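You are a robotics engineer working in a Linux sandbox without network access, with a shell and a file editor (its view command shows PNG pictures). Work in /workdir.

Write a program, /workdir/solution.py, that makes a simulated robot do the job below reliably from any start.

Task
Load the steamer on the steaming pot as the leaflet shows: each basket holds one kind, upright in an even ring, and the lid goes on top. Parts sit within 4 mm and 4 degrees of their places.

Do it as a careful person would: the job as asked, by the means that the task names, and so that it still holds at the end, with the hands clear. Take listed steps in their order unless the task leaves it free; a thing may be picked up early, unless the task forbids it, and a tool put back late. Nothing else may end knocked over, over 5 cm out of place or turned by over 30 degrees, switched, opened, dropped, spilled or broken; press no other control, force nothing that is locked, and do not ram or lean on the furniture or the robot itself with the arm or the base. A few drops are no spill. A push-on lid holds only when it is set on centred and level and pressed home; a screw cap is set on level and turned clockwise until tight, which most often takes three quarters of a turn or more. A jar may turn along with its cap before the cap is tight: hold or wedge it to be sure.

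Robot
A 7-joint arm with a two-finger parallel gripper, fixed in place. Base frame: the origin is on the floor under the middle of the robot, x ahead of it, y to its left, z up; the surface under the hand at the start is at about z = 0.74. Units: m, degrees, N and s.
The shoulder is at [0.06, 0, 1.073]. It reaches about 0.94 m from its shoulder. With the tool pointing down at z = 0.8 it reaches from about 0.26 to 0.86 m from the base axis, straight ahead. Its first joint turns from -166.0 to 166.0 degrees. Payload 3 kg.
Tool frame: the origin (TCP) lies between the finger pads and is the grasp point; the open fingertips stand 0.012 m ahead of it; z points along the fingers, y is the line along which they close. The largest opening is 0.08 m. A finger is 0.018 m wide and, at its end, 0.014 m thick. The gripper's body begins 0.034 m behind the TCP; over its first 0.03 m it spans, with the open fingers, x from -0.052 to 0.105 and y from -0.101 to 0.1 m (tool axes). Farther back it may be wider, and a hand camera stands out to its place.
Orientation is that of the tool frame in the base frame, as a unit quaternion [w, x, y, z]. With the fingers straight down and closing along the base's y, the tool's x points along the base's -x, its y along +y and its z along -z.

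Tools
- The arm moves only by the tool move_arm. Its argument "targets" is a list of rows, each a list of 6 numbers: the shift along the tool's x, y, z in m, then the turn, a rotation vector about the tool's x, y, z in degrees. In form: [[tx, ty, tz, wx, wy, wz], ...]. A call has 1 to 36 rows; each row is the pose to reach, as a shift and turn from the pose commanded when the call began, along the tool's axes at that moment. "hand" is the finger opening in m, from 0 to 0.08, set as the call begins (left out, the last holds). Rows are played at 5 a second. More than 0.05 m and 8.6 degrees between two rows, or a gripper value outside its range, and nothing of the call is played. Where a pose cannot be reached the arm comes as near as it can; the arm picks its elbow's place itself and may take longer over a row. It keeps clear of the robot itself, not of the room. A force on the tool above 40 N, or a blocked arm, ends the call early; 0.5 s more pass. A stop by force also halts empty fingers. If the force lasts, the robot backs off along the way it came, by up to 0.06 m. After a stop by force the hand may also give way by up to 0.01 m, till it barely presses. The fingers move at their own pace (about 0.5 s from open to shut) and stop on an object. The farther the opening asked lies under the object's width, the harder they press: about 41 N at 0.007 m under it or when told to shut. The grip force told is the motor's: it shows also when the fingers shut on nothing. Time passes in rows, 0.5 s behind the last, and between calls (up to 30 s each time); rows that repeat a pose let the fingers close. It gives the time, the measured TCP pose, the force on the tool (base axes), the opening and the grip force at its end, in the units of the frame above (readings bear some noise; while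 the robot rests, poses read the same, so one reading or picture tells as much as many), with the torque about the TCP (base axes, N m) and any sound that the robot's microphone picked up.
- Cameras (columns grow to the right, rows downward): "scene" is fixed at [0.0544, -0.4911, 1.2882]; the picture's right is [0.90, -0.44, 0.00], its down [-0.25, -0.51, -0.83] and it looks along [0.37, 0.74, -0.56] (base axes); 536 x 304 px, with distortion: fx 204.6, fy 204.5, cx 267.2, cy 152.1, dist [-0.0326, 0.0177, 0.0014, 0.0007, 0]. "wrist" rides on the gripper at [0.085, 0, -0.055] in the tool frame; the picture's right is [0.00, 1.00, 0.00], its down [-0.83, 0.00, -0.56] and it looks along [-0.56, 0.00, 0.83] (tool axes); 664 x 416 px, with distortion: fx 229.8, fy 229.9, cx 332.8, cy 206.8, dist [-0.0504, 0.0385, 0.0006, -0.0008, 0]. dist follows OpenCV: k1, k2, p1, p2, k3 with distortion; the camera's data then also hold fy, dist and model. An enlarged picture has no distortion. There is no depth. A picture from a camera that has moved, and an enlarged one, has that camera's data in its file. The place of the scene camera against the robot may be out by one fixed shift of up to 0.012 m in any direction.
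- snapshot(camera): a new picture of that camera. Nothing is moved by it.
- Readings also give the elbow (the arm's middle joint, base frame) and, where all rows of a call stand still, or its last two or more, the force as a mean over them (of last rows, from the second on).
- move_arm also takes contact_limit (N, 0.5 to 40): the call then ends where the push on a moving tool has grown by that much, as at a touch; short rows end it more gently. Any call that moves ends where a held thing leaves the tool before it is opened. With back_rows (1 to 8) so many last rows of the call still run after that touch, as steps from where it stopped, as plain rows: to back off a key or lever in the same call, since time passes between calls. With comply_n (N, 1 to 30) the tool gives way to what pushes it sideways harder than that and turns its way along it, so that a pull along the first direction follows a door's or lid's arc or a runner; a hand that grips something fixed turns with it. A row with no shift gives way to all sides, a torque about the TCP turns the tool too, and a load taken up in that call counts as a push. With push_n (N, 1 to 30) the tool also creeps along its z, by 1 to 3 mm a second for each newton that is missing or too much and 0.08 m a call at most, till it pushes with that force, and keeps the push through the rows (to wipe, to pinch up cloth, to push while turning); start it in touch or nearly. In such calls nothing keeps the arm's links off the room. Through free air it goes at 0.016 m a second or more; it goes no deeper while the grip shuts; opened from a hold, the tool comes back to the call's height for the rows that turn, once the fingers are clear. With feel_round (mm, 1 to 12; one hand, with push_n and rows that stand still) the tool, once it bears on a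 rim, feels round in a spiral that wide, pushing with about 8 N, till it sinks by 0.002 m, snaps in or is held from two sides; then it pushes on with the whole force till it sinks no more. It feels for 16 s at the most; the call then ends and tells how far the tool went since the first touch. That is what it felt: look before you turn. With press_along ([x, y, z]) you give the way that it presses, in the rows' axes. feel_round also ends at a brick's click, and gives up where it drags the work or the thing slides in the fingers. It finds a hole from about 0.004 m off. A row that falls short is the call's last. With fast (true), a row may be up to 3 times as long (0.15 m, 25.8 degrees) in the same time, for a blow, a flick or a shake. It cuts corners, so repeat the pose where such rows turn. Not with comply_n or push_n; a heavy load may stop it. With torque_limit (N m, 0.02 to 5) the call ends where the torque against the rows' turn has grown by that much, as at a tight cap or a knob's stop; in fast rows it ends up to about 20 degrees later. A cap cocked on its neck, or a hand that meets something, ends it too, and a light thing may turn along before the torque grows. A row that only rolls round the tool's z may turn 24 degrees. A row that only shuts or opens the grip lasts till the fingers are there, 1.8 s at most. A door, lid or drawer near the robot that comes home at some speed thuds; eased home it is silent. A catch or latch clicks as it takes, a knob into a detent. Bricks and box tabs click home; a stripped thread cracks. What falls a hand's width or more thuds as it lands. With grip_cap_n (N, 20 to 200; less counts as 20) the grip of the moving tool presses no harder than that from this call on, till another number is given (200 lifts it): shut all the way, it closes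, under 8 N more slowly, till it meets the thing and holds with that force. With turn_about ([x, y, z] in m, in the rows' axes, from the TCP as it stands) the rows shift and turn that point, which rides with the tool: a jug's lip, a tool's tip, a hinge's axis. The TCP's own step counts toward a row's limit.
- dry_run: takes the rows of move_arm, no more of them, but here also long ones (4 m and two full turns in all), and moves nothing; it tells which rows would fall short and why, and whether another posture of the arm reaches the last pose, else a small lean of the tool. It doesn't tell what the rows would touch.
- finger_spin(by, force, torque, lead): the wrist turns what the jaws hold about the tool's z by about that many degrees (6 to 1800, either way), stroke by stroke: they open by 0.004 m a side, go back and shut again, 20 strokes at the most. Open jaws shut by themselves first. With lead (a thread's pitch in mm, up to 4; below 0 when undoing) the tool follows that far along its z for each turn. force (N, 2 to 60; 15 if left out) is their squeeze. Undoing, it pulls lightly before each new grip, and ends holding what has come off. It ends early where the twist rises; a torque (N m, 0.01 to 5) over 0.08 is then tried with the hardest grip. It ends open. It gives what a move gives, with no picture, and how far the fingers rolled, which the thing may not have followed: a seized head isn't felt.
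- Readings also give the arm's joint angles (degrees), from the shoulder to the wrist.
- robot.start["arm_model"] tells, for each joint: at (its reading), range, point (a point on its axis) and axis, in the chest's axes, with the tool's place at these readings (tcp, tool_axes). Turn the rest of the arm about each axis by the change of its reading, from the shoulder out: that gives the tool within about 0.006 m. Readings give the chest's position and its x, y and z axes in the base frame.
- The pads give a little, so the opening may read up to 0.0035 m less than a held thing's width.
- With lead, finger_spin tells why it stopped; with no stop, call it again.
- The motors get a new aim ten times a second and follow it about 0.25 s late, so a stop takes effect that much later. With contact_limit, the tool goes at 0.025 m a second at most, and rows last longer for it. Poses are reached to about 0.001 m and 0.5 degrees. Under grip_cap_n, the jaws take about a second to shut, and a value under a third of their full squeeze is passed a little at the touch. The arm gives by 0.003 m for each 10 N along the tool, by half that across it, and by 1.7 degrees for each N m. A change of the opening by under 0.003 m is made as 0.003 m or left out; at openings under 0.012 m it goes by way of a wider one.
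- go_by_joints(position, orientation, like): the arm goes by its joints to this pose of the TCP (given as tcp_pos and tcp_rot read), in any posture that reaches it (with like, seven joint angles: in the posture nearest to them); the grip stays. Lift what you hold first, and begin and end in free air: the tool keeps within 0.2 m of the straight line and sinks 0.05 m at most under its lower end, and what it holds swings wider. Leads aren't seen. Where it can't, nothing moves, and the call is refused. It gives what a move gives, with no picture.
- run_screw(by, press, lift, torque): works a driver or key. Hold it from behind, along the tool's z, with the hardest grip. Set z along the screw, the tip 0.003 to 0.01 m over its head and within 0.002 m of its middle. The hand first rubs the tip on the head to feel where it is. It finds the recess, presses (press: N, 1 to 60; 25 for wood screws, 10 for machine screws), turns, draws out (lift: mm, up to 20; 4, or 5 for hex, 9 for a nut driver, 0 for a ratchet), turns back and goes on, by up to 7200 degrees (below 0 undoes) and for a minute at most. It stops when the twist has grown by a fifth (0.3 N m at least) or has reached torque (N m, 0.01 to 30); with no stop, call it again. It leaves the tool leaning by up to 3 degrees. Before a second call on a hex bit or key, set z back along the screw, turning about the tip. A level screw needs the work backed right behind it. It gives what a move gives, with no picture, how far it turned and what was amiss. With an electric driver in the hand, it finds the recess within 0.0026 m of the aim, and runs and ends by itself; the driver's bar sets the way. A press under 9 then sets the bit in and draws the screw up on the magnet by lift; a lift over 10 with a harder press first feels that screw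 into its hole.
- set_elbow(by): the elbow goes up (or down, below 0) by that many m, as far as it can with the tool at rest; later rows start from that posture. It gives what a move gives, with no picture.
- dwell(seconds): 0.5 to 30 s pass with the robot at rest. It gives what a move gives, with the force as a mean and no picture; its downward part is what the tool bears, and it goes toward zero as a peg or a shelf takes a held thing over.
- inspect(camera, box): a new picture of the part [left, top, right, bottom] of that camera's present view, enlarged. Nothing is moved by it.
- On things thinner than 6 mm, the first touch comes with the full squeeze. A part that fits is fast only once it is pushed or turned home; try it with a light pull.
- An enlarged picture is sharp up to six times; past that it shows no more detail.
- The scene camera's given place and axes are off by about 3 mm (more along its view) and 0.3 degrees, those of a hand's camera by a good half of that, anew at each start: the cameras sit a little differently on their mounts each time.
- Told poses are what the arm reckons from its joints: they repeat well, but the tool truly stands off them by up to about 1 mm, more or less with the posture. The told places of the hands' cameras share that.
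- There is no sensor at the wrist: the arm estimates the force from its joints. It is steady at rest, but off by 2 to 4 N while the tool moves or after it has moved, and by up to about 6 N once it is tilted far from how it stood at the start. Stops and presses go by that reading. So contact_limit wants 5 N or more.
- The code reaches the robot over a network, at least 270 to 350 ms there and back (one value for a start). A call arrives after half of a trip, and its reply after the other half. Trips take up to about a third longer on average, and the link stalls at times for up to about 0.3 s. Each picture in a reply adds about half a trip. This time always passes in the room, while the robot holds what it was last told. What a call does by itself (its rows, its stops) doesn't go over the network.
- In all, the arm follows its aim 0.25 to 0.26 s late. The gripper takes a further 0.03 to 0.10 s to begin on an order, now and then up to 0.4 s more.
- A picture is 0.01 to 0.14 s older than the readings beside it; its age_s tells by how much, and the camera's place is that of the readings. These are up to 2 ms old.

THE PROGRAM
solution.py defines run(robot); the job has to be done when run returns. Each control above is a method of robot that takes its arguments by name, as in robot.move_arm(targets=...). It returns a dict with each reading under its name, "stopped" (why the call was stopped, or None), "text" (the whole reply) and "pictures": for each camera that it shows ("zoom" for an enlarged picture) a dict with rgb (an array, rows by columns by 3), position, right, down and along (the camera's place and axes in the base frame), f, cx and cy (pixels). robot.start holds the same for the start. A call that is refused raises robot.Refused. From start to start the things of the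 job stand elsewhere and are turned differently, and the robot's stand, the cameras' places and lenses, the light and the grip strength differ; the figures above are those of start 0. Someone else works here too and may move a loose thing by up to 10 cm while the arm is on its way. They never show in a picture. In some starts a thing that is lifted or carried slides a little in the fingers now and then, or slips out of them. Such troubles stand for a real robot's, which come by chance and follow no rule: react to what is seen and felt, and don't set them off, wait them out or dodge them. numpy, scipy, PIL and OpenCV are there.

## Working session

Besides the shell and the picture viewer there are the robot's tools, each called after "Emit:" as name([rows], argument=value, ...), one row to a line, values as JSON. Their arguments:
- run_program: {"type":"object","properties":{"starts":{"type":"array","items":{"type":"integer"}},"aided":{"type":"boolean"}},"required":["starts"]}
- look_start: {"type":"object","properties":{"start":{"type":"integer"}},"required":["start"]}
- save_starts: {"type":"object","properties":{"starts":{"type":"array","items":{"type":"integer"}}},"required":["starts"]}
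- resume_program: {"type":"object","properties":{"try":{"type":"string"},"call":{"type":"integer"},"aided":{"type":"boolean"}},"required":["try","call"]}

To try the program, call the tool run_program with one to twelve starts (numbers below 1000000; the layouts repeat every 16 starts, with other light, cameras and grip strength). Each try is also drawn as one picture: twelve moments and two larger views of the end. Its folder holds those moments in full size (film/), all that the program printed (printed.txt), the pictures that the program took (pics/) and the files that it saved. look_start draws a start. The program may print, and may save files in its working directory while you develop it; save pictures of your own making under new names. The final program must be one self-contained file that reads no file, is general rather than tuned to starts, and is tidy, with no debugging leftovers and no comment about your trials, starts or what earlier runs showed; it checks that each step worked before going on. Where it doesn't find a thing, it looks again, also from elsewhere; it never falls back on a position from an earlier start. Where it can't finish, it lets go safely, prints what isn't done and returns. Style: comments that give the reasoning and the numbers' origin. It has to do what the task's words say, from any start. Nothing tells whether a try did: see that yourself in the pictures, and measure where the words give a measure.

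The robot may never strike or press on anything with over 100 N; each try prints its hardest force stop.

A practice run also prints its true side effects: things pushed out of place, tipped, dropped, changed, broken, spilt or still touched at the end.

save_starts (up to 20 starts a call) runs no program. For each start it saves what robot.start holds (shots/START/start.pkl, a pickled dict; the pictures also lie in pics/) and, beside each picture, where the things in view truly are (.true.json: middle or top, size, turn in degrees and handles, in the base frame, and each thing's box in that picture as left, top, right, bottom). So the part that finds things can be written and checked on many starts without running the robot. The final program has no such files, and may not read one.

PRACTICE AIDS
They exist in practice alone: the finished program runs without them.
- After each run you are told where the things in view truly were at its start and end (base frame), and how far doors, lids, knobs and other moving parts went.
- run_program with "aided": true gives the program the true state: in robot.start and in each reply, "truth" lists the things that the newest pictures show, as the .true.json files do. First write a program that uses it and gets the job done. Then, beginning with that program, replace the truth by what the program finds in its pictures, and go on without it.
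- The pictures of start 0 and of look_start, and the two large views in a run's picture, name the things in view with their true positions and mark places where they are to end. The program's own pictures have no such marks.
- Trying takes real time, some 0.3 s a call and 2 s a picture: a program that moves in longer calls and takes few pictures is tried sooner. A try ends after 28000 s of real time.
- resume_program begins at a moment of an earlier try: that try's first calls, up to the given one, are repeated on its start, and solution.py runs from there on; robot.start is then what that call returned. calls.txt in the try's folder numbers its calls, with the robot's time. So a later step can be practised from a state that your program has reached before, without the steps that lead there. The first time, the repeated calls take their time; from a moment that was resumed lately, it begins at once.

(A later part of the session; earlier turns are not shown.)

```bash
cd /workdir && wc -l src/*.py && cat src/p1_head.py src/p2_arm.py
```

```text
   353 src/p1_head.py
   208 src/p2_arm.py
   382 src/p3_see.py
   375 src/p4_scene.py
   854 src/p5_job.py
  2172 total
"""Load the bamboo steamer on the steaming pot as its leaflet shows.

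The leaflet's steps: a basket on the pot, 4 white buns, a basket, 4 green dumplings, a basket,
5 yellow dumplings, the lid.

All parts are solids of revolution, so one method measures them all: edges in the wrist camera's
pictures are planes that touch the part, and the part's pose is fitted to these planes.  Each part
is measured before it is gripped, again in the hand just above its place, and again once it is
let go; what does not sit right is taken up and set again.

Lengths are in m and angles in degrees.  A tool pose is [x, y, z, yaw, pitch, roll]: all angles
zero is fingers down with the camera on the -x side, and a positive pitch raises the camera.
"""
import contextlib
import copy
import itertools
from collections import Counter
from dataclasses import dataclass, replace
from functools import lru_cache, partial

import cv2
import numpy as np
from scipy.optimize import differential_evolution, linear_sum_assignment
from scipy.spatial.transform import Rotation
from scipy.stats import qmc

MM = 0.001
UP = np.array([0.0, 0.0, 1.0])


class Setback(Exception):
    """A step did not work out; the job looks again and goes on from what it then sees."""


class Unavailable(Setback):
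    """A part is not where it was, or the empty hand cannot get at it; another one may do."""


# ---------------------------------------------------------------------------------------------
# The parts
# ---------------------------------------------------------------------------------------------

@dataclass(frozen=True)
class Colour:
    """A material's (log red/green, log blue/green), which runs along a line as the light varies."""
    start: tuple
    end: tuple
    spread: float
    darkest: float = 0.0    # least log brightness; it tells neutral things from black ones

    def likeness(self, seen):
        """From 0 to 1, for samples of (log brightness, log red/green, log blue/green)."""
        line = np.subtract(self.end, self.start)
        off = seen[..., 1:] - self.start
        off = off - np.clip(off @ line / (line @ line), 0, 1)[..., None] * line
        like = 1 / (1 + ((off ** 2).sum(axis=-1) / self.spread ** 2) ** 2)
        return np.nan_to_num(like * np.clip((seen[..., 0] - self.darkest) / 0.3, 0, 1))


# Colours as the wrist camera shows them once its cast is taken out against the blue table top.
TABLE_HUE = (-0.19, 0.18)
TABLE = Colour((-0.15, 0.14), (-0.28, 0.27), 0.06)
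SLATE = Colour((-0.02, 0.04), (-0.07, 0.09), 0.05)
STEEL = Colour((-0.02, 0.05), (0.05, 0.0), 0.08, darkest=4.0)
DOUGH = Colour((-0.02, 0.02), (0.08, -0.12), 0.08, darkest=3.3)
BAMBOO = Colour((0.14, -0.26), (0.36, -0.60), 0.10)
FILLING = Colour((0.14, -0.52), (0.32, -0.33), 0.10)


@dataclass(frozen=True, eq=False)
class Kind:
    """Shape and colour of a part, which is a solid of revolution about its axis."""
    name: str
    colour: Colour
    radius: float
    height: float
    solid: np.ndarray       # rings (inner and outer radius, bottom, top) that the hand must avoid
    outline: tuple = ()     # a dumpling's convex pieces, as (radius, height) nodes
    rims: tuple = ()        # circles (radius, height, +1 for an outer edge or -1 for an inner one)
    waist: float = 0.0      # height at which a dumpling is best held
    tipping: float = 0.0    # tilt from which a dumpling still rights itself, by its outline
    lying: float = 0.0      # tilt at which it comes to rest otherwise


def mm(*rows):
    return np.array(rows, float) * MM


# Sizes are measured on enlarged pictures of the parts.  A bun is held where it is widest; an open
# dumpling, whose wall is straight, so high up that the pads take its frill as well.
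BUN = (mm((15.6, 0), (19.4, 3.2), (21, 8.3), (20.1, 15.4), (17.2, 20.5), (11.6, 25.7), (5.7, 28.6)),
       mm((5.6, 29), (4, 32)))
WHITE = Kind("white bun", DOUGH, 21 * MM, 32 * MM, mm((0, 21, 0, 21), (0, 13, 0, 32)),
             outline=BUN, waist=11 * MM, tipping=68, lying=135)
GREEN = Kind("green dumpling", Colour((-0.29, -0.55), (-0.24, -0.90), 0.15), 19 * MM, 29 * MM,
             WHITE.solid * 19 / 21, outline=tuple(piece * 19 / 21 for piece in BUN),
             waist=10.5 * MM, tipping=68, lying=135)
YELLOW = Kind("yellow dumpling", Colour((0.15, -0.70), (0.26, -1.35), 0.10), 15.5 * MM, 31 * MM,
              mm((0, 15.5, 0, 31)),
              outline=(mm((12.3, 0), (15.1, 4), (15.6, 12.5), (15.1, 17.7), (13.8, 23)),
                       mm((14, 22.8), (15.6, 27.9), (0, 31))),
              waist=18 * MM, tipping=32, lying=90)
POT = Kind("pot", STEEL, 82 * MM, 60 * MM, mm((0, 76, 0, 60), (0, 82, 54, 60)),
           rims=((81.6 * MM, 59.5 * MM, 1),))
BASKET = Kind("basket", BAMBOO, 79 * MM, 56 * MM, mm((73, 79, 0, 56), (0, 79, 0, 12)),
              rims=((72.8 * MM, 56 * MM, -1), (79 * MM, 56 * MM, 1)))
LID = Kind("lid", BAMBOO, 81 * MM, 58 * MM, mm((0, 81, 0, 26), (0, 55, 0, 34), (0, 14, 0, 58)),
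           rims=((80 * MM, 22 * MM, 1),))
DUMPLINGS = (WHITE, GREEN, YELLOW)

FOOT_DEPTH = 8 * MM         # the foot ring of a basket or the lid sinks this far into its seat
BASKET_FLOOR = 12 * MM      # top of the slats over the basket's foot
BASKET_INNER = 73 * MM
SLAT_PITCH = 14 * MM
HANDLE_HEIGHT = 42 * MM
HANDLE_HALF_LENGTH = 22 * MM
SLATE_THICKNESS = 10 * MM
TABLE_HEIGHT = 0.74         # as told; the pot's rim gives the exact figure
SQUARE = 0.25               # sine of the 15 degrees within which pads meet a dumpling square
LEVEL = 2.0                 # with its foot ring on the rim of its seat, a part leans by 3 or more
UPRIGHT = 12.0              # a dumpling on level ground either stands or leans far more than this

# From the leaflet's drawings, scaled by the basket's width: the slats run along the pot's handle
# bars, and piece i of n stands 41 mm from the middle, (i + 1/2) / n of a turn from the slats.
LAYERS = ((WHITE, 4), (GREEN, 4), (YELLOW, 5))
RING_RADIUS = 41 * MM


@dataclass(eq=False)
class Thing:
    """A part and where it is: the middle of its underside, its axis and its slats' direction."""
    kind: Kind
    foot: np.ndarray
    axis: np.ndarray
    turn: float = 0.0
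    score: float = 1.0      # how plainly it showed in the survey

    def at(self, height):
        return self.foot + height * self.axis

    @property
    def middle(self):
        return self.at(0.45 * self.kind.height)

    @property
    def grip_point(self):
        """A dumpling's waist; one that lies on its side is gripped nearer its middle."""
        return self.at(self.kind.waist if self.tilt < 60 else self.kind.height / 2.4)

    @property
    def tilt(self):
        return angle_between(self.axis, UP)

    def extent(self, direction):
        """How far a dumpling reaches from its foot along a unit direction."""
        return support(np.vstack(self.kind.outline), direction @ self.axis)

    def width(self, direction):
        """A dumpling's width between pads that close along that direction.  If they meet it
        nearly square to its axis, they turn it square."""
        if abs(direction @ self.axis) < SQUARE:
            return 2 * self.kind.radius
        return self.extent(direction) + self.extent(-direction)

    @property
    def lowest(self):
        return self.foot[2] - self.extent(-UP)

    def circle(self, radius, height, count):
        """Points of a circle about the axis, and the outward direction at each."""
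        first, second = across(self.axis)
        outward = heading(np.arange(count) * 360 / count)[:, :2] @ [first, second]
        return self.at(height) + radius * outward, outward

    def nudged(self, change):
        """The same part, shifted by three numbers and tipped about its middle by two more."""
        first, second = across(self.axis)
        axis = unit(self.axis + change[3] * first + change[4] * second)
        foot = self.middle + change[:3] - 0.45 * self.kind.height * axis
        return replace(self, axis=axis, foot=foot)

    def distance(self, points):
        """How far points lie from the part; below zero inside it."""
        height = (points - self.foot) @ self.axis
        radius = np.linalg.norm(points - self.foot - height[..., None] * self.axis, axis=-1)
        return np.min([beyond(np.maximum(radius - outer, inner - radius if inner else -1),
                              np.maximum(height - top, bottom - height))
                       for inner, outer, bottom, top in self.kind.solid], axis=0)

    def hull(self, margin=0.0):
        """Points round the part's outside."""
        return np.vstack([self.circle(outer + margin, height, 24)[0]
                          for _, outer, bottom, top in self.kind.solid
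                          for height in (bottom, top + margin)])

    def convex_pieces(self):
        """Hulls that fill the part; a basket counts as 36 lengths of wall."""
        if self.kind is not BASKET:
            return [self.hull()]
        corners = np.array([self.circle(radius, height, 36)[0] for height in (0, BASKET.height)
                            for radius in (BASKET_INNER, BASKET.radius)])
        return [corners[:, [i - 1, i]].reshape(-1, 3) for i in range(36)]

    def moved(self, shift=0.0, rotation=np.eye(3)):
        """The same part after the rigid motion p -> rotation p + shift."""
        return replace(self, foot=rotation @ self.foot + shift, axis=rotation @ self.axis)


# ---------------------------------------------------------------------------------------------
# Geometry
# ---------------------------------------------------------------------------------------------

DOWN = np.diag([-1.0, 1.0, -1.0])
SHOULDER = np.array([0.06, 0.0, 1.073])


def unit(v):
    return v / np.linalg.norm(v, axis=-1, keepdims=True)


def heading(degrees):
    """Level unit vector(s) at that angle from the base's x."""
    a = np.radians(degrees)
    return np.stack([np.cos(a), np.sin(a), np.zeros_like(a)], axis=-1)


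def bearing(v):
    return np.degrees(np.arctan2(v[1], v[0]))


def azimuth(point):
    return bearing(point[:3] - SHOULDER)


def wrap(degrees, period=360.0):
    return (degrees + period / 2) % period - period / 2


def apart(a, b):
    """Level distance between two points."""
    return float(np.hypot(a[0] - b[0], a[1] - b[1]))


def angle_between(a, b):
    return float(np.degrees(np.arccos(np.clip(a @ b, -1.0, 1.0))))


def across(axis):
    """Two unit vectors at right angles to the axis and to each other."""
    first = unit(np.cross(axis, np.eye(3)[np.argmin(np.abs(axis))]))
    return first, np.cross(axis, first)


def beyond(*excesses):
    """Distance from a box, given how far a point lies past it along each of its axes."""
    return (np.sqrt(sum(np.maximum(excess, 0) ** 2 for excess in excesses))
            + np.minimum(np.max(excesses, axis=0), 0))


def support(outline, cosine):
    """Reach of a convex solid of revolution along directions with that cosine to its axis."""
    cosine = np.asarray(cosine)[..., None]
    sine = np.sqrt(np.maximum(1.0 - cosine ** 2, 0.0))
    return (outline[:, 0] * sine + outline[:, 1] * cosine).max(axis=-1)


def axes_of(pose):
    """Tool axes (as columns) of one pose or of an array of poses."""
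    return Rotation.from_euler("ZYX", np.asarray(pose)[..., 3:], degrees=True).as_matrix() @ DOWN


def make_pose(position, yaw, pitch=0.0, roll=0.0):
    return np.array([*position, yaw, pitch, roll], float)


def pose_from(position, axes, near_yaw):
    yaw, pitch, roll = Rotation.from_matrix(axes @ DOWN).as_euler("ZYX", degrees=True)
    return make_pose(position, near_yaw + wrap(yaw - near_yaw), pitch, roll)


def shifted(pose, shift):
    return pose + np.r_[shift, 0.0, 0.0, 0.0]


def backed(pose, distance):
    return shifted(pose, -distance * axes_of(pose)[:, 2])


def into_tool(thing, pose):
    axes = axes_of(pose)
    return replace(thing.moved(-axes.T @ pose[:3], axes.T), turn=thing.turn - pose[3])


def out_of_tool(thing, pose):
    return replace(thing.moved(pose[:3], axes_of(pose)), turn=thing.turn + pose[3])


def leeway(x, y, z, axes=np.eye(3)):
    """Three spans, given in mm, as vectors along these axes."""
    return mm(x, y, z)[:, None] * axes.T


def spread_points(count, dimensions):
    """Evenly scattered points in the cube from -1 to 1, the first of them its middle."""
    points = 2 * qmc.Halton(dimensions, scramble=False).random(count) - 1
    points[0] = 0.0
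    return points


def search(score, centre, spans, count=600, rounds=4):
    """The best of ever narrower scatters about a centre; score takes all trials at once."""
    centre, spans = np.array(centre, float), np.array(spans, float)
    scatter = spread_points(count, len(centre))
    for _ in range(rounds):
        trials = centre + spans * scatter
        centre = trials[np.argmax(score(trials))]
        spans = spans * min(0.5, 3 * count ** (-1 / len(centre)))
    return centre


def least_squares(residuals, start, scale, rounds=12):
    """Gauss-Newton with Cauchy weights, so that stray edges count for little.

    residuals(x) gives the measured misfits (softened beyond scale) and the prior ones (not
    softened, in units of their spread).  Gives the best x and its cost.
    """
    def both(x):
        measured, prior = residuals(x)
        return np.r_[measured / scale, prior], len(measured)

    def cost(r, n):
        return np.log1p(r[:n] ** 2).sum() + (r[n:] ** 2).sum()

    x = np.array(start, float)
    r, n = both(x)
    for _ in range(rounds):
        weight = np.r_[1 / (1 + r[:n] ** 2), np.ones(len(r) - n)]
        slope = np.stack([(both(x + 1e-5 * e)[0] - r) / 1e-5 for e in np.eye(len(x))], axis=1)
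        normal = slope.T @ (weight[:, None] * slope)
        step = -np.linalg.solve(normal + 1e-4 * np.diag(np.diag(normal)) + 1e-6 * np.eye(len(x)),
                                slope.T @ (weight * r))
        for share in (1.5, 1.0, 0.4, 0.1):
            trial = both(x + share * step)[0]
            if cost(trial, n) < cost(r, n):
                break
        gain = cost(r, n) - cost(trial, n)
        if gain > 0:
            x, r = x + share * step, trial
        if gain < 0.01:
            break
    return x, cost(r, n)


# ---------------------------------------------------------------------------------------------
# The arm
# ---------------------------------------------------------------------------------------------

# Joint 7 lets the tool's yaw run from 111 degrees under the arm's azimuth to 217 over it; the
# elbow's swing uses up to 20 of these.
YAW_RANGE = (-92.0, 198.0)
# The wrist's middle lies 0.207 m behind the TCP and 0.088 m toward the elbow.  Its distance from
# the shoulder runs from 0.20 m (arm folded) to 0.719 m (arm stretched).
WRIST_BACK, WRIST_SIDE = 0.207, 0.088
WRIST_REACH = (0.215, 0.712)
# The forearm bulges to one side of the wrist.  Balls of 55 mm radius fill it: each lies so far
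# along joint 6's axis, and so far toward the elbow.
FOREARM = mm((0, 0), (45, 0), (85, 0), (80, 55), (75, 110), (50, 165), (0, 220), (0, 280))
FOREARM_RADIUS = 55 * MM


def yaws_at(position, yaw, period=360.0):
    """The values of that yaw, give or take whole periods, that joint 7 allows at a position."""
    first = azimuth(position) + YAW_RANGE[0]
    return np.arange(first + (yaw - first) % period, azimuth(position) + YAW_RANGE[1], period)


def block(x, y, z, spacing):
    """Points over the faces of a box with these ranges, all in mm."""
    sides = [np.linspace(low, high, int(np.ceil((high - low) / spacing)) + 1)
             for low, high in (x, y, z)]
    points = np.stack(np.meshgrid(*sides), axis=-1).reshape(-1, 3)
    outermost = (points == points.min(axis=0)) | (points == points.max(axis=0))
    return points[outermost.any(axis=1)] * MM


def hand_pieces(opening):
    """Points over the hand in tool axes, from the task's figures and from pictures of it."""
    tip = block((-9.5, 9.5), (0, 14), (-5, 12), 7)
    root = block((-10.5, 10.5), (0, 14), (-35, -5), 7)
    root[:, 1] += np.interp(root[:, 2], mm(-21, -5), mm(12, 0))     # it bends outward
    fingers = [(piece + [0, opening / 2, 0]) * [1, side, 1]
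               for piece in (tip, root) for side in (-1, 1)]
    neck = np.vstack([Thing(POT, np.zeros(3), UP).circle(50 * MM, z, 12)[0]
                      for z in mm(-110, -140, -170, -200, -230, -260)])
    return [*fingers, block((-21, 21), (-103, 103), (-100, -35), 14),
            block((-53, -25), (-25, 25), (-90, -35), 14),
            block((25, 112), (-20, 20), (-85, -42), 14), neck]


@lru_cache(maxsize=64)
def hand_points(opening):
    return np.vstack(hand_pieces(opening))


def subdivide(poses, step, turn):
    """Poses along the straight legs between the given ones, without the first."""
    path = []
    for a, b in zip(poses, poses[1:]):
        change = np.abs(b - a)
        count = max(np.linalg.norm(change[:3]) / step, change[3:].sum() / turn)
        count = int(np.ceil(count - 1e-6))
        path += [a + (b - a) * (i + 1) / count for i in range(count)]
    return path


class Arm:
    """Moves the tool along poses and knows which poses the joints allow."""

    def __init__(self, robot):
        self.robot = robot
        self.model = {key: np.array(value) for key, value in robot.start["arm_model"].items()}
        self.chest = np.array(robot.start["chest position"])
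        self.note(robot.start, 0.0)

    def note(self, reading, near_yaw=None):
        """Keep a reading.  Moves are reckoned from the measured pose, so errors do not add up."""
        w, x, y, z = reading["tcp_rot"]
        self.pose = pose_from(reading["tcp_pos"], Rotation.from_quat([x, y, z, w]).as_matrix(),
                              self.pose[3] if near_yaw is None else near_yaw)
        self.reading, self.opening = reading, reading["finger_gap"]

    @property
    def squeeze(self):
        """The force on what is between the fingers.  Fingers shut on nothing press too, but a
        basket's wall keeps them 5 mm apart."""
        return self.reading["grip_force"] if self.opening > 2.5 * MM else 0.0

    def follow(self, poses, step=0.035, **options):
        """Go through the poses, by that step in each row.  Gives why a call stopped, or None."""
        path = subdivide([self.pose, *poses], step, 7.0) or [self.pose]
        alarms = 0
        while path:
            # 22 rows of 7 degrees keep each row's rotation vector short of the wrap at 180.
            rows, start = np.array(path[:22]), self.pose
            axes = axes_of(start)
            turns = Rotation.from_matrix(axes.T @ axes_of(rows)).as_rotvec(degrees=True)
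            targets = np.c_[(rows[:, :3] - start[:3]) @ axes, turns]
            self.note(self.robot.move_arm(targets=targets.tolist(), **options))
            # Poses are reached to 1 mm and 0.5 degrees, and a long way adds up to 1 per cent.
            errors = np.linalg.norm((rows - self.pose) / [MM, MM, MM, 0.5, 0.5, 0.5], axis=1)
            stopped = self.reading["stopped"]
            if stopped and "left the tool" in stopped and self.opening > 2.5 * MM and alarms < 5:
                # A soft thing that gives in the grip raises this alarm too; the caller checks.
                alarms += 1
                path = subdivide([self.pose, *path[errors.argmin():]], step, 7.0) or [self.pose]
            elif stopped or errors[-1] > 4 + 10 * np.linalg.norm(targets[-1, :3]) + len(rows) / 10:
                return stopped or "it fell short"
            else:
                path = path[len(rows):]
        return None

    def swing(self, pose):
        """Go to a pose in free air by the joints, which also brings the elbow back up."""
        x, y, z, w = Rotation.from_matrix(axes_of(pose)).as_quat()
        self.note(self.robot.go_by_joints(position=pose[:3].tolist(), orientation=[w, x, y, z],
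                                          like=self.joints_for(pose).tolist()), pose[3])
        if self.reading["stopped"]:
            raise Setback(f"the arm stopped: {self.reading['stopped']}")

    def hand(self, opening):
        self.note(self.robot.move_arm(targets=[[0.0] * 6], hand=float(min(opening, 0.08))))

    def settle(self):
        self.note(self.robot.dwell(seconds=0.5))

    def feel(self):
        """A light grip's force to about 0.15 N: a single reading is twice as far off.  The motor's
        brief peaks, which say nothing of the grip, count as none."""
        forces = []
        for _ in range(4):
            self.settle()
            forces.append(self.squeeze if self.squeeze < 4 else 0.0)
        return np.mean(forces)

    @property
    def turned_over(self):
        """Near the base the arm may turn its wrist over, where its joints soon reach their ends."""
        return abs(self.reading["joint angles"][4]) > 100

    def raise_elbow(self):
        """Turns about the base leave the elbow swung out; bring it back up before work."""
        if abs(self.reading["joint angles"][2]) > 22:
            self.note(self.robot.set_elbow(by=0.1))

    def forward(self, joints):
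        """TCP, tool axes, and each joint's point and axis, at these joint angles."""
        model = self.model
        turns = Rotation.from_rotvec(model["axis"] * (joints - model["at"])[:, None],
                                     degrees=True).as_matrix()
        rotation, shift = np.eye(3), self.chest
        points, axes = [], []
        for turn, point, axis in zip(turns, model["point"], model["axis"]):
            points.append(rotation @ point + shift)
            axes.append(rotation @ axis)
            rotation = rotation @ turn
            shift = points[-1] - rotation @ point
        return (rotation @ model["tcp"] + shift, rotation @ model["tool_axes"].T,
                np.array(points), np.array(axes))

    def joints_for(self, pose):
        """Joint angles with the elbow up that bring the tool to that pose, or as near as can be."""
        goal = axes_of(pose)
        facing = azimuth(pose[:3] - WRIST_BACK * goal[:, 2])
        joints = np.array([facing, 15.0, 0.0, 120.0, 0.0, 45.0, facing - pose[3]])
        mobility = np.array([1.0, 1.0, 0.15, 1.0, 1.0, 1.0, 1.0])     # the elbow swings last
        for _ in range(25):
            tcp, axes, points, joint_axes = self.forward(joints)
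            error = np.r_[pose[:3] - tcp, 0.3 * Rotation.from_matrix(goal @ axes.T).as_rotvec()]
            if np.abs(error).max() < 0.5 * MM:
                break
            slope = np.vstack([np.cross(joint_axes, tcp - points).T, 0.3 * joint_axes.T]) * mobility
            step = mobility * (slope.T @ np.linalg.solve(slope @ slope.T + 2e-4 * np.eye(6), error))
            joints = joints + np.degrees(step) * min(1.0, 0.5 / np.abs(step).max())
        return joints

    def posture(self, pose):
        """The middles of balls that fill the forearm at a pose, or None if it is out of reach."""
        if stretch(pose) > WRIST_REACH[1]:
            return None
        joints, limits = self.joints_for(pose), self.model["range"]
        tcp, tool, points, axes = self.forward(joints)
        free = np.minimum(joints - limits[:, 0], limits[:, 1] - joints)
        if not (np.linalg.norm(tcp - pose[:3]) < 1 * MM
                and WRIST_REACH[0] < np.linalg.norm(points[5] - SHOULDER) < WRIST_REACH[1]
                and free[3] > 1.5 and np.delete(free, 3).min() > 8 and abs(joints[4]) < 110):
            return None
        balls = points[5] + FOREARM @ [axes[5], unit(points[3] - points[5])]
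        # The arm picks its elbow's place itself, which turns the wrist about the tool a little.
        swings = Rotation.from_rotvec(np.outer([-20, 0, 20], tool[:, 2]), degrees=True).as_matrix()
        return tcp + ((balls - tcp) @ swings).reshape(-1, 3)


def stretch(pose):
    """How far the wrist's middle has to be from the shoulder."""
    finger, back = axes_of(pose)[:, 2], backed(pose, WRIST_BACK)[:3] - SHOULDER
    return np.linalg.norm(back - WRIST_SIDE * unit(back - (back @ finger) * finger))


def within_reach(pose):
    """The pose, shifted toward or away from the base just enough for an easy reach."""
    outward = heading(azimuth(pose))
    finger = axes_of(pose)[:, 2]
    sideways = unit(outward - (outward @ finger) * finger)
    wrist = pose[:3] - WRIST_BACK * finger - WRIST_SIDE * sideways
    rise, out = wrist[2] - SHOULDER[2], (wrist - SHOULDER) @ outward
    # However high the wrist is, it stays 0.22 m out, so that the hand clears the upper arm.
    nearest = max(np.sqrt(max((WRIST_REACH[0] + 0.03) ** 2 - rise ** 2, 0.0)), 0.22)
    farthest = np.sqrt(max((WRIST_REACH[1] - 0.015) ** 2 - rise ** 2, 0.0))
    return shifted(pose, outward * (np.clip(out, nearest, farthest) - out))
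```

```bash
cd /workdir && sed -n 1,440p src/p5_job.py
```

```text
# ---------------------------------------------------------------------------------------------
# Moving among the things, and looking at them
# ---------------------------------------------------------------------------------------------

# The hand comes and goes straight along its fingers for this far.  That also lifts what it holds
# over any part that someone may have put in the way.
APPROACH = 0.065
HOVER = 0.03                # a basket or the lid is measured this far over its seat
CREDIBLE = 0.4              # share of a part's edges that must suit a pose; a true one has 0.6 to 1
CHANCE = 0.25               # well over the 0.1 that stray edges reach where no rim is
LIGHT_GRIP = 0.6            # the least force that carries a dumpling safely
STIFFNESS = 0.7 / MM        # how the grip force grows as the pads sink into one
SURVEY_HEIGHT = 1.12        # of the TCP: a hand's width over the leaflet and the finished steamer


def way_in(pose):
    """A working pose, and two more on the straight way to it."""
    return [backed(pose, share * APPROACH) for share in (0, 0.4, 1)]


def overhead(angle, radius, yaw):
    """A pose over everything, at that azimuth and distance, with the hand at that yaw to the arm.
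    At a pitch of 22 the fingers leave free all that lies straight under the camera."""
    position = SHOULDER * [1, 1, 0] + radius * heading(angle) + SURVEY_HEIGHT * UP
    return within_reach(make_pose(position, angle + yaw, 22))


def routes(start, goal):
    """Ways between two poses, the simplest first: straight, then ever higher over the things.
    Close to the base the hand has to go outward before it can rise, and if the steamer stands
    there, round the base before that."""
    yield [goal]
    for steps_aside in ((0, 0), (-25, 0), (25, 0), (0, -25), (0, 25)):
        ends = [make_pose(SHOULDER + apart(pose, SHOULDER) * heading(azimuth(pose) + angle)
                          + (pose[2] - SHOULDER[2]) * UP, pose[3] + angle, *pose[4:])
                for pose, angle in zip((start, goal), steps_aside)]
        for height in np.arange(max(start[2], goal[2]), SURVEY_HEIGHT + 0.08, 0.03):
            over = [make_pose([*pose[:2], height], pose[3]) for pose in ends]
            way = over[:1] + subdivide(over, 0.05, 45)
            yield [ends[0], *map(within_reach, way), ends[1], goal]
            yield [ends[0], *map(within_reach, [ends[0], *way, ends[1]]), ends[1], goal]


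def squarely(piece, pose):
    """Whether a hand at that pose takes an upright dumpling from above, well within the pads."""
    waist = into_tool(piece, pose).at(piece.kind.waist)
    return max(piece.tilt, abs(pose[4])) < UPRIGHT and abs(waist[0]) < 5 * MM and waist[2] < 11 * MM


class Camera:
    """Takes the wrist camera's pictures and knows its colour cast and its error on its mount."""

    def __init__(self, arm):
        self.arm = arm
        data, tool = arm.robot.start["pictures"]["wrist"], axes_of(arm.pose)
        self.place = (data["position"] - arm.pose[:3]) @ tool
        self.axes = np.array([data["right"], data["down"], data["along"]]) @ tool
        self.focal, self.centre = data["f"], np.array([data["cx"], data["cy"]])
        self.corner = np.array(np.shape(data["rgb"])[1::-1]) - 1
        self.cast = np.zeros(3, np.float32)
        self.mount = np.zeros(6)

    def eye(self, pose):
        return pose[:3] + axes_of(pose) @ self.place

    def pose_to_see(self, point, distance, yaw, pitch, lower):
        """The pose that shows a point from that distance, so many degrees under the middle row."""
        tool = axes_of(make_pose(point, yaw, pitch))
        sight = heading(lower)[:2] @ self.axes[[2, 1]]
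        return make_pose(point - tool @ (distance * sight + self.place), yaw, pitch)

    def picture(self, data):
        """A picture without the fingers and the gripper's front."""
        # The camera's place tells where the arm has settled since its last reading.
        tool = np.array([data["right"], data["down"], data["along"]]).T @ self.axes
        self.arm.pose = pose_from(data["position"] - tool @ self.place, tool, self.arm.pose[3])
        picture = Picture(data, self.arm.pose)
        picture.remount(self.mount)
        picture.colours -= self.cast
        # The fingers are taken 2 mm farther in, where they squeeze what they hold out of shape.
        front = [piece[piece[:, 2] > -45 * MM] @ axes_of(picture.pose).T
                 for piece in hand_pieces(self.arm.opening - 4 * MM)[:5]]
        return picture.without([picture.pose[:3] + piece for piece in front], 7)

    def snapshot(self):
        return self.picture(self.arm.robot.snapshot(camera="wrist")["pictures"]["wrist"])

    def zoom(self, thing, margin=0.02):
        """An enlarged picture of a thing and that margin round it."""
        pose = self.arm.pose
        local = (thing.hull(margin) - self.eye(pose)) @ axes_of(pose) @ self.axes.T
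        pixels = self.centre + self.focal * local[:, :2] / np.maximum(local[:, 2:], 0.01)
        first = np.clip(pixels.min(axis=0), 0, self.corner - 60)
        last = np.clip(pixels.max(axis=0), first + 60, self.corner)
        box = [int(value) for value in (*first, *last)]
        return self.picture(self.arm.robot.inspect(camera="wrist", box=box)["pictures"]["zoom"])

    def balance(self, pictures):
        """Take the colour cast out of these pictures and all later ones."""
        table = np.vstack([table_pixels(picture) for picture in pictures])
        if not len(table):
            raise Setback("the table is not in the pictures")
        change = np.r_[0.0, np.median(table[:, 1:], axis=0) - TABLE_HUE].astype(np.float32)
        self.cast += change
        for picture in pictures:
            picture.colours -= change


class Worker:
    """The arm, its camera and what it knows of the table."""

    def __init__(self, robot):
        self.arm = Arm(robot)
        self.camera = Camera(self.arm)
        self.scene = Scene()
        self.held = None        # the part in the hand, in tool axes
        self.source = None      # the pose at which it was taken
        self.slips = Counter()  # how often each kind has slipped out of the fingers
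        self.surveys = 0
        self.overview = []      # the last survey's pictures
        self.false_alarms = []  # places where a close look did not find what the survey showed

    # -- planning ------------------------------------------------------------------------------

    def room(self, poses, points, without=None):
        """The least room of points that ride with the tool.  The ground's height is known far
        better than the places of things, so a millimetre over it counts as four."""
        poses = np.atleast_2d(poses)
        points = poses[:, None, :3] + points @ axes_of(poses).transpose(0, 2, 1)
        return min(self.scene.room(points, without).min(),
                   4 * self.scene.above_ground(points).min())

    def arm_fits(self, pose):
        """Whether the joints allow a pose with the forearm clear of everything."""
        balls = self.arm.posture(pose)
        return balls is not None and self.scene.room(balls).min() > FOREARM_RADIUS + 12 * MM

    def cheapest(self, options, trouble):
        """Of (cost, pose, ...) options, the best once the slow trouble(pose, ...) is added."""
        best, lowest = None, np.inf
        for cost, *option in sorted(options, key=lambda option: option[0]):
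            if cost >= lowest:
                break
            cost += trouble(*option)
            if cost < lowest:
                best, lowest = option, cost
        return best

    def tightness(self, pose, points, without=None, least=3 * MM, plenty=15 * MM):
        """What speaks against working at a pose: 0 with plenty of room, 3 with the least."""
        way = way_in(pose)
        room = self.room(pose, points, without)
        if room >= least:
            room = self.room(way, points, without)
        if room < least or not (self.arm_fits(way[0]) and self.arm_fits(way[-1])):
            return np.inf
        return 3 * max(plenty - room, 0) / (plenty - least)

    def turning(self, yaw):
        """A small cost, so that the wrist does not turn more than it has to."""
        return abs(yaw - self.arm.pose[3]) / 300

    def still_held(self):
        """A dumpling's light grip can read as none, so then the camera has the last word."""
        pressing = self.arm.squeeze > 0.4       # empty fingers read up to 0.3 N
        if pressing or self.held.kind not in DUMPLINGS:
            return pressing
        piece = out_of_tool(self.held, self.arm.pose)
        core = piece.circle(0.4 * piece.kind.radius, piece.kind.waist, 12)[0]
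        return piece.kind.colour.likeness(self.camera.zoom(piece).sample(core)).mean() > 0.2

    def move(self, *poses, **options):
        """A move that has to arrive, and with the held part."""
        why = self.arm.follow(poses, **options)
        if self.held and not self.still_held():
            kind, self.held = self.held.kind, None
            self.slips[kind] += 1
            self.arm.hand(max(self.arm.opening + 8 * MM, 0.02))
            raise Setback(f"the {kind.name} slipped out of the fingers")
        if why:
            raise Setback(f"the arm stopped: {why}")

    def riding_points(self):
        """Points over the hand and what it holds."""
        points = hand_points(self.arm.opening)
        return np.vstack([points, self.held.hull()]) if self.held else points

    def swing_up(self):
        """Get out of a cramped posture by the joints, on the way up that has the most room."""
        arm, points = self.arm, self.riding_points()

        def room(goal):
            way = np.linspace(arm.reading["joint angles"], arm.joints_for(goal), 16)[1:]
            return self.room([pose_from(*arm.forward(joints)[:2], 0.0) for joints in way], points)

        goals = [overhead(azimuth(arm.pose) + angle, radius, yaw) for angle in (0, -25, 25)
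                 for radius in (0.5, 0.35) for yaw in (0, 60, -60, 120, 180)]
        for goal in sorted(goals, key=room, reverse=True) if self.scene.clutter else goals:
            with contextlib.suppress(arm.robot.Refused):
                return arm.swing(goal)
        raise Setback("the arm finds no way up")

    def route_to(self, goal):
        """The first clear way to a pose in free air, or None."""
        start, points = self.arm.pose, self.riding_points()
        needed = min(0.02, 0.8 * self.room([start, goal], points))
        for route in routes(start, goal):
            path = subdivide([start, *route], 0.015, 8.0) or [goal]
            if self.room(path, points) >= needed and all(map(self.arm_fits, path[1:])):
                return route
        return None

    def unwind(self):
        """Level the hand as low down as there is room for it; that mostly turns the wrist back."""
        pose, points = self.arm.pose, self.riding_points()
        needed = min(0.02, 0.8 * self.room(pose, points))
        for height in np.arange(pose[2] + 0.05, SURVEY_HEIGHT, 0.03):
            level = within_reach(make_pose([*pose[:2], height], pose[3]))
            if self.room(subdivide([pose, level], 0.015, 8.0), points) >= needed:
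                self.arm.follow([level])
                return

    def rise(self):
        """Take the hand up to where it clears everything; straight up, if no way is known."""
        pose = self.arm.pose
        way = subdivide([pose, make_pose([*pose[:2], SURVEY_HEIGHT], pose[3])], 0.05, 45)
        way = [within_reach(step) for step in way]
        if way and self.scene.clutter:
            way = self.route_to(way[-1]) or way
        if self.arm.follow(way) or self.arm.turned_over:
            self.swing_up()

    def travel(self, goal):
        """Go to a pose in free air; where no way is clear from here, begin anew from above."""
        if self.arm.turned_over:
            self.unwind()
        route = None if self.arm.turned_over else self.route_to(goal)
        if not route:
            self.rise()
            route = self.route_to(goal)
        if not route:
            raise Setback("there is no clear way for the hand")
        self.move(*route)
        self.arm.raise_elbow()

    # -- looking -------------------------------------------------------------------------------

    def sweep(self, azimuths, radius, yaw):
        """Pictures from above, beginning at the nearer end."""
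        pictures = []
        for angle in sorted(azimuths, reverse=azimuth(self.arm.pose) > np.mean(azimuths)):
            self.arm.swing(overhead(angle, radius, yaw))
            pictures.append(self.camera.snapshot())
        return pictures

    def look_over_table(self):
        """Take pictures of the whole table, each time from other places."""
        offset = wrap(11.0 * self.surveys, 30.0)
        self.surveys += 1
        self.rise()
        self.arm.hand(0.015)        # nearly shut fingers hide the least
        pictures = self.sweep(np.arange(-90, 91, 30) + offset, 0.56, 0)
        self.camera.balance(pictures)
        # With the hand turned round, the camera stands over the far half of the table.
        angles = [azimuth(view.pose) for view in pictures if len(table_pixels(view)) > 40000]
        if angles:
            pictures += self.sweep(np.arange(min(angles), max(angles) + 15, 25), 0.6, 180)
        self.overview = pictures
        self.arm.hand(0.06)

    def seek(self, thing, spans, tip):
        """The pot, a basket or the lid where the last survey shows it, within that leeway and that
        tip of a guess; if it does not show, the guess."""
        found, agreed = find_round(taken_nearest(self.overview, thing.foot, 3), thing, spans, tip)
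        return found if agreed > CHANCE else replace(thing)

    def likeliest(self, things):
        """Things by how plainly they showed; those that a close look did not bear out come last."""
        return sorted(things, key=lambda thing: -thing.score + 0.3 * sum(
            apart(thing.foot, place) < 0.015 for place in self.false_alarms))

    def survey(self):
        """Look over the whole table and note all that is on it."""
        scene, moved = self.scene, False
        self.look_over_table()
        if len(scene.stack) > 1:        # someone may have moved the steamer, by up to 10 cm
            top = scene.stack[-1]
            shift = self.seek(top, leeway(105, 105, 4), 1).foot - top.foot
            moved = apart(shift, np.zeros(2)) > 8 * MM
            scene.shift_steamer(shift * moved)
        built = [thing.hull(3 * MM) for thing in scene.stack if len(scene.stack) > 1]
        survey = Survey([picture.without(built) for picture in self.overview], scene.height)
        scene.table, scene.slate, bamboo = survey.table, survey.slate(), survey.bamboo()
        open_pot = survey.pot(bamboo) if len(scene.stack) < 2 else None
        if open_pot:
            scene.stack = [open_pot]
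        elif not scene.stack:
            raise Setback("the pot is not in the pictures")
        scene.leaflet = scene.leaflet or survey.leaflet(scene.stack[0])
        scene.loose = [thing for thing in bamboo if apart(thing.foot, scene.stack[0].foot) > 0.12]
        large = [scene.leaflet, *scene.stack, *scene.loose]
        for kind in DUMPLINGS:
            pieces = [piece for piece in survey.dumplings(kind, scene.slate)
                      if min(thing.distance(piece.middle) for thing in large) > 0.4 * kind.radius]
            # Paper and glints score up to 0.45: such a spot counts only if dumplings are lacking.
            scene.loose += [piece for rank, piece in enumerate(self.likeliest(pieces))
                            if piece.score > 0.45 or rank < scene.still_loose(kind)]
        scene.clutter = survey.clutter([scene.slate, scene.leaflet, *scene.stack, *scene.loose])
        if open_pot:
            self.measure_pot()
        elif moved:
            self.measure_steamer()

    def measure_steamer(self):
        """Take the place and the turn of the whole steamer from its top basket."""
        top = self.scene.stack[-1]
        found = replace(top)
        turn = slat_direction(self.measure(found), found)[0]
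        self.scene.shift_steamer(found.foot - top.foot, wrap(turn - top.turn, 180))

    def measure_pot(self):
        """See the pot from all round; that also shows how the camera sits on its mount."""
        scene, pot = self.scene, self.scene.stack[0]
        pictures = []
        for turn, distance, pitch in ((190, 0.2, 0), (180, 0.3, 25), (100, 0.2, 0), (10, 0.2, 0),
                                      (0, 0.3, 30), (-80, 0.2, 0)):
            self.travel(within_reach(self.camera.pose_to_see(
                pot.at(POT.height), distance, azimuth(pot.foot) + turn, pitch, -8)))
            pictures.append(self.camera.zoom(pot, 0.03))
        mount, found, agreed = calibrate(pictures, pot)
        # A view may be out by 2 mm with the arm's posture; a third of its edges then still agree.
        if agreed < CHANCE:
            raise Setback("the pot's rim does not show clearly")
        self.camera.mount = mount
        # The bars' bearing is taken toward the right of one who reads the leaflet.
        right = scene.leaflet.facing - 90
        found.turn = right + wrap(handle_direction(pictures, found) - right, 180)
        scene.stack, scene.height = [found], found.foot[2]

    def unavailable(self, thing, why):
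        self.false_alarms.append(thing.foot)
        return Unavailable(f"the {thing.kind.name} {why}")

    def two_views(self, thing):
        """Enlarged pictures of a thing from two sides."""
        small = thing.kind in DUMPLINGS
        # (distance, pitch, degrees under the picture's middle), the best first.  A dumpling's
        # outline tells most from the side; a basket has to be seen down to its floor.
        # The last ones, with the hand leaning away from the base, are for things at full reach.
        views = (((0.175, 0, 10), (0.175, 20, 10), (0.23, 0, 0), (0.23, 25, 5), (0.3, 20, 0),
                  (0.22, -15, 5), (0.2, 30, -20), (0.28, -20, 0)) if small else
                 ((0.25, 20, -6), (0.25, 5, 0), (0.32, 20, -6), (0.3, -10, 0), (0.28, 35, -20)))
        target = thing.middle if small else thing.at(thing.kind.rims[0][1])
        points = hand_points(self.arm.opening)

        def trouble(pose):
            if not self.arm_fits(pose) or self.room(pose, points) < 0.02:
                return np.inf
            return 6 * (1 - self.scene.share_seen(self.camera.eye(pose), thing)) if small else 0.0

        pictures = []
        for _ in range(2):
            options = []
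            for rank, (distance, pitch, lower) in enumerate(views):
                for yaw in yaws_at(target, self.arm.pose[3], 15):
                    pose = self.camera.pose_to_see(target, distance, yaw, pitch, lower)
                    # Lines of sight 55 (35) degrees apart fix the depth as well as the rest.
                    narrow = sum(max((55 if small else 35) - angle_between(
                        unit(self.camera.eye(pose) - target), unit(other.origin - target)), 0)
                        for other in pictures)
                    options.append((0.4 * rank + self.turning(yaw) + narrow / 12, pose))
            best = self.cheapest(options, trouble)
            if not best:
                raise self.unavailable(thing, "cannot be seen from close by")
            self.travel(best[0])
            pictures.append(self.camera.zoom(thing, 0.025))
        return pictures

    def fit_lying(self, pictures, piece):
        """Take a dumpling's pose from the pictures, if they bear it out; gives how well they do."""
        found, agreed = find_dumpling(self.scene.singled_out(pictures, piece), piece,
                                      self.scene.ground_under)
        if agreed > CREDIBLE:
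            piece.foot, piece.axis = found.foot, found.axis
        return agreed

    def measure(self, thing):
        """Measure a thing from close by; gives the pictures."""
        pictures = self.two_views(thing)
        if thing.kind in DUMPLINGS:
            agreed = self.fit_lying(pictures, thing)
        else:
            on_table = thing.foot[2] < self.scene.height + 0.01
            found, agreed = (find_round(pictures, thing, leeway(35, 35, 3), 1) if on_table
                             else find_round(pictures, thing, leeway(12, 12, 8), 7))
            if agreed > CREDIBLE:
                rim = thing.kind.rims[0][1]
                thing.axis = found.axis if found.tilt > LEVEL else UP
                thing.foot = found.at(rim) - rim * thing.axis
        if agreed <= CREDIBLE:
            raise self.unavailable(thing, "is not where it was")
        return pictures

    def confirm(self, thing):
        """A last look on the way in: someone may have moved the thing since it was measured."""
        if thing.kind not in DUMPLINGS:
            picture = self.camera.zoom(thing)
            if self.held:
                picture = picture.without([out_of_tool(self.held, picture.pose).hull(3 * MM)])
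            found, agreed = find_round([picture], thing, leeway(4, 4, 2), 1)
        elif self.scene.share_seen(self.camera.eye(self.arm.pose), thing) > 0.6:
            found, agreed = fit_dumpling(self.scene.singled_out([self.camera.zoom(thing)], thing),
                                         thing, near(thing, leeway(1, 1, 0.5), 2))
        else:
            return
        if agreed < CREDIBLE or apart(found.middle, thing.middle) > 4 * MM:
            raise Setback(f"the {thing.kind.name} is not where it was")

    def look_at_held(self):
        """See where the part now lies in the hand.  One picture tells little along its line of
        sight, so the part is taken to lie as it was gripped unless the picture says otherwise."""
        pictures = [self.camera.zoom(out_of_tool(self.held, self.arm.pose))]
        pose, axes = self.arm.pose, axes_of(self.arm.pose)
        guess = out_of_tool(self.held, pose)
        if guess.kind is BASKET:
            # Closing on the curved wall swivels a basket about the grip; its slats show how far.
            swivel = wrap(slat_direction(pictures, guess)[0] - guess.turn, 180)
            guess = out_of_tool(self.held, pose + [0, 0, 0, swivel, 0, 0])
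        if guess.kind in DUMPLINGS:
            pictures = self.scene.singled_out(pictures, guess)
            found, agreed = fit_dumpling(pictures, guess,
                                         near(guess, leeway(0.1, 0.1, 0.3, axes), 1))
        else:
            found, agreed = find_round(pictures, guess, leeway(1.5, 1, 4, axes), 2.5)
        if agreed < 0.7:
            slid = leeway(3, 1, 14, axes)
            if guess.kind in DUMPLINGS:
                other, better = fit_dumpling(pictures, centred(pictures, guess, slid),
                                             near(guess, slid / 4, 1))
            else:
```

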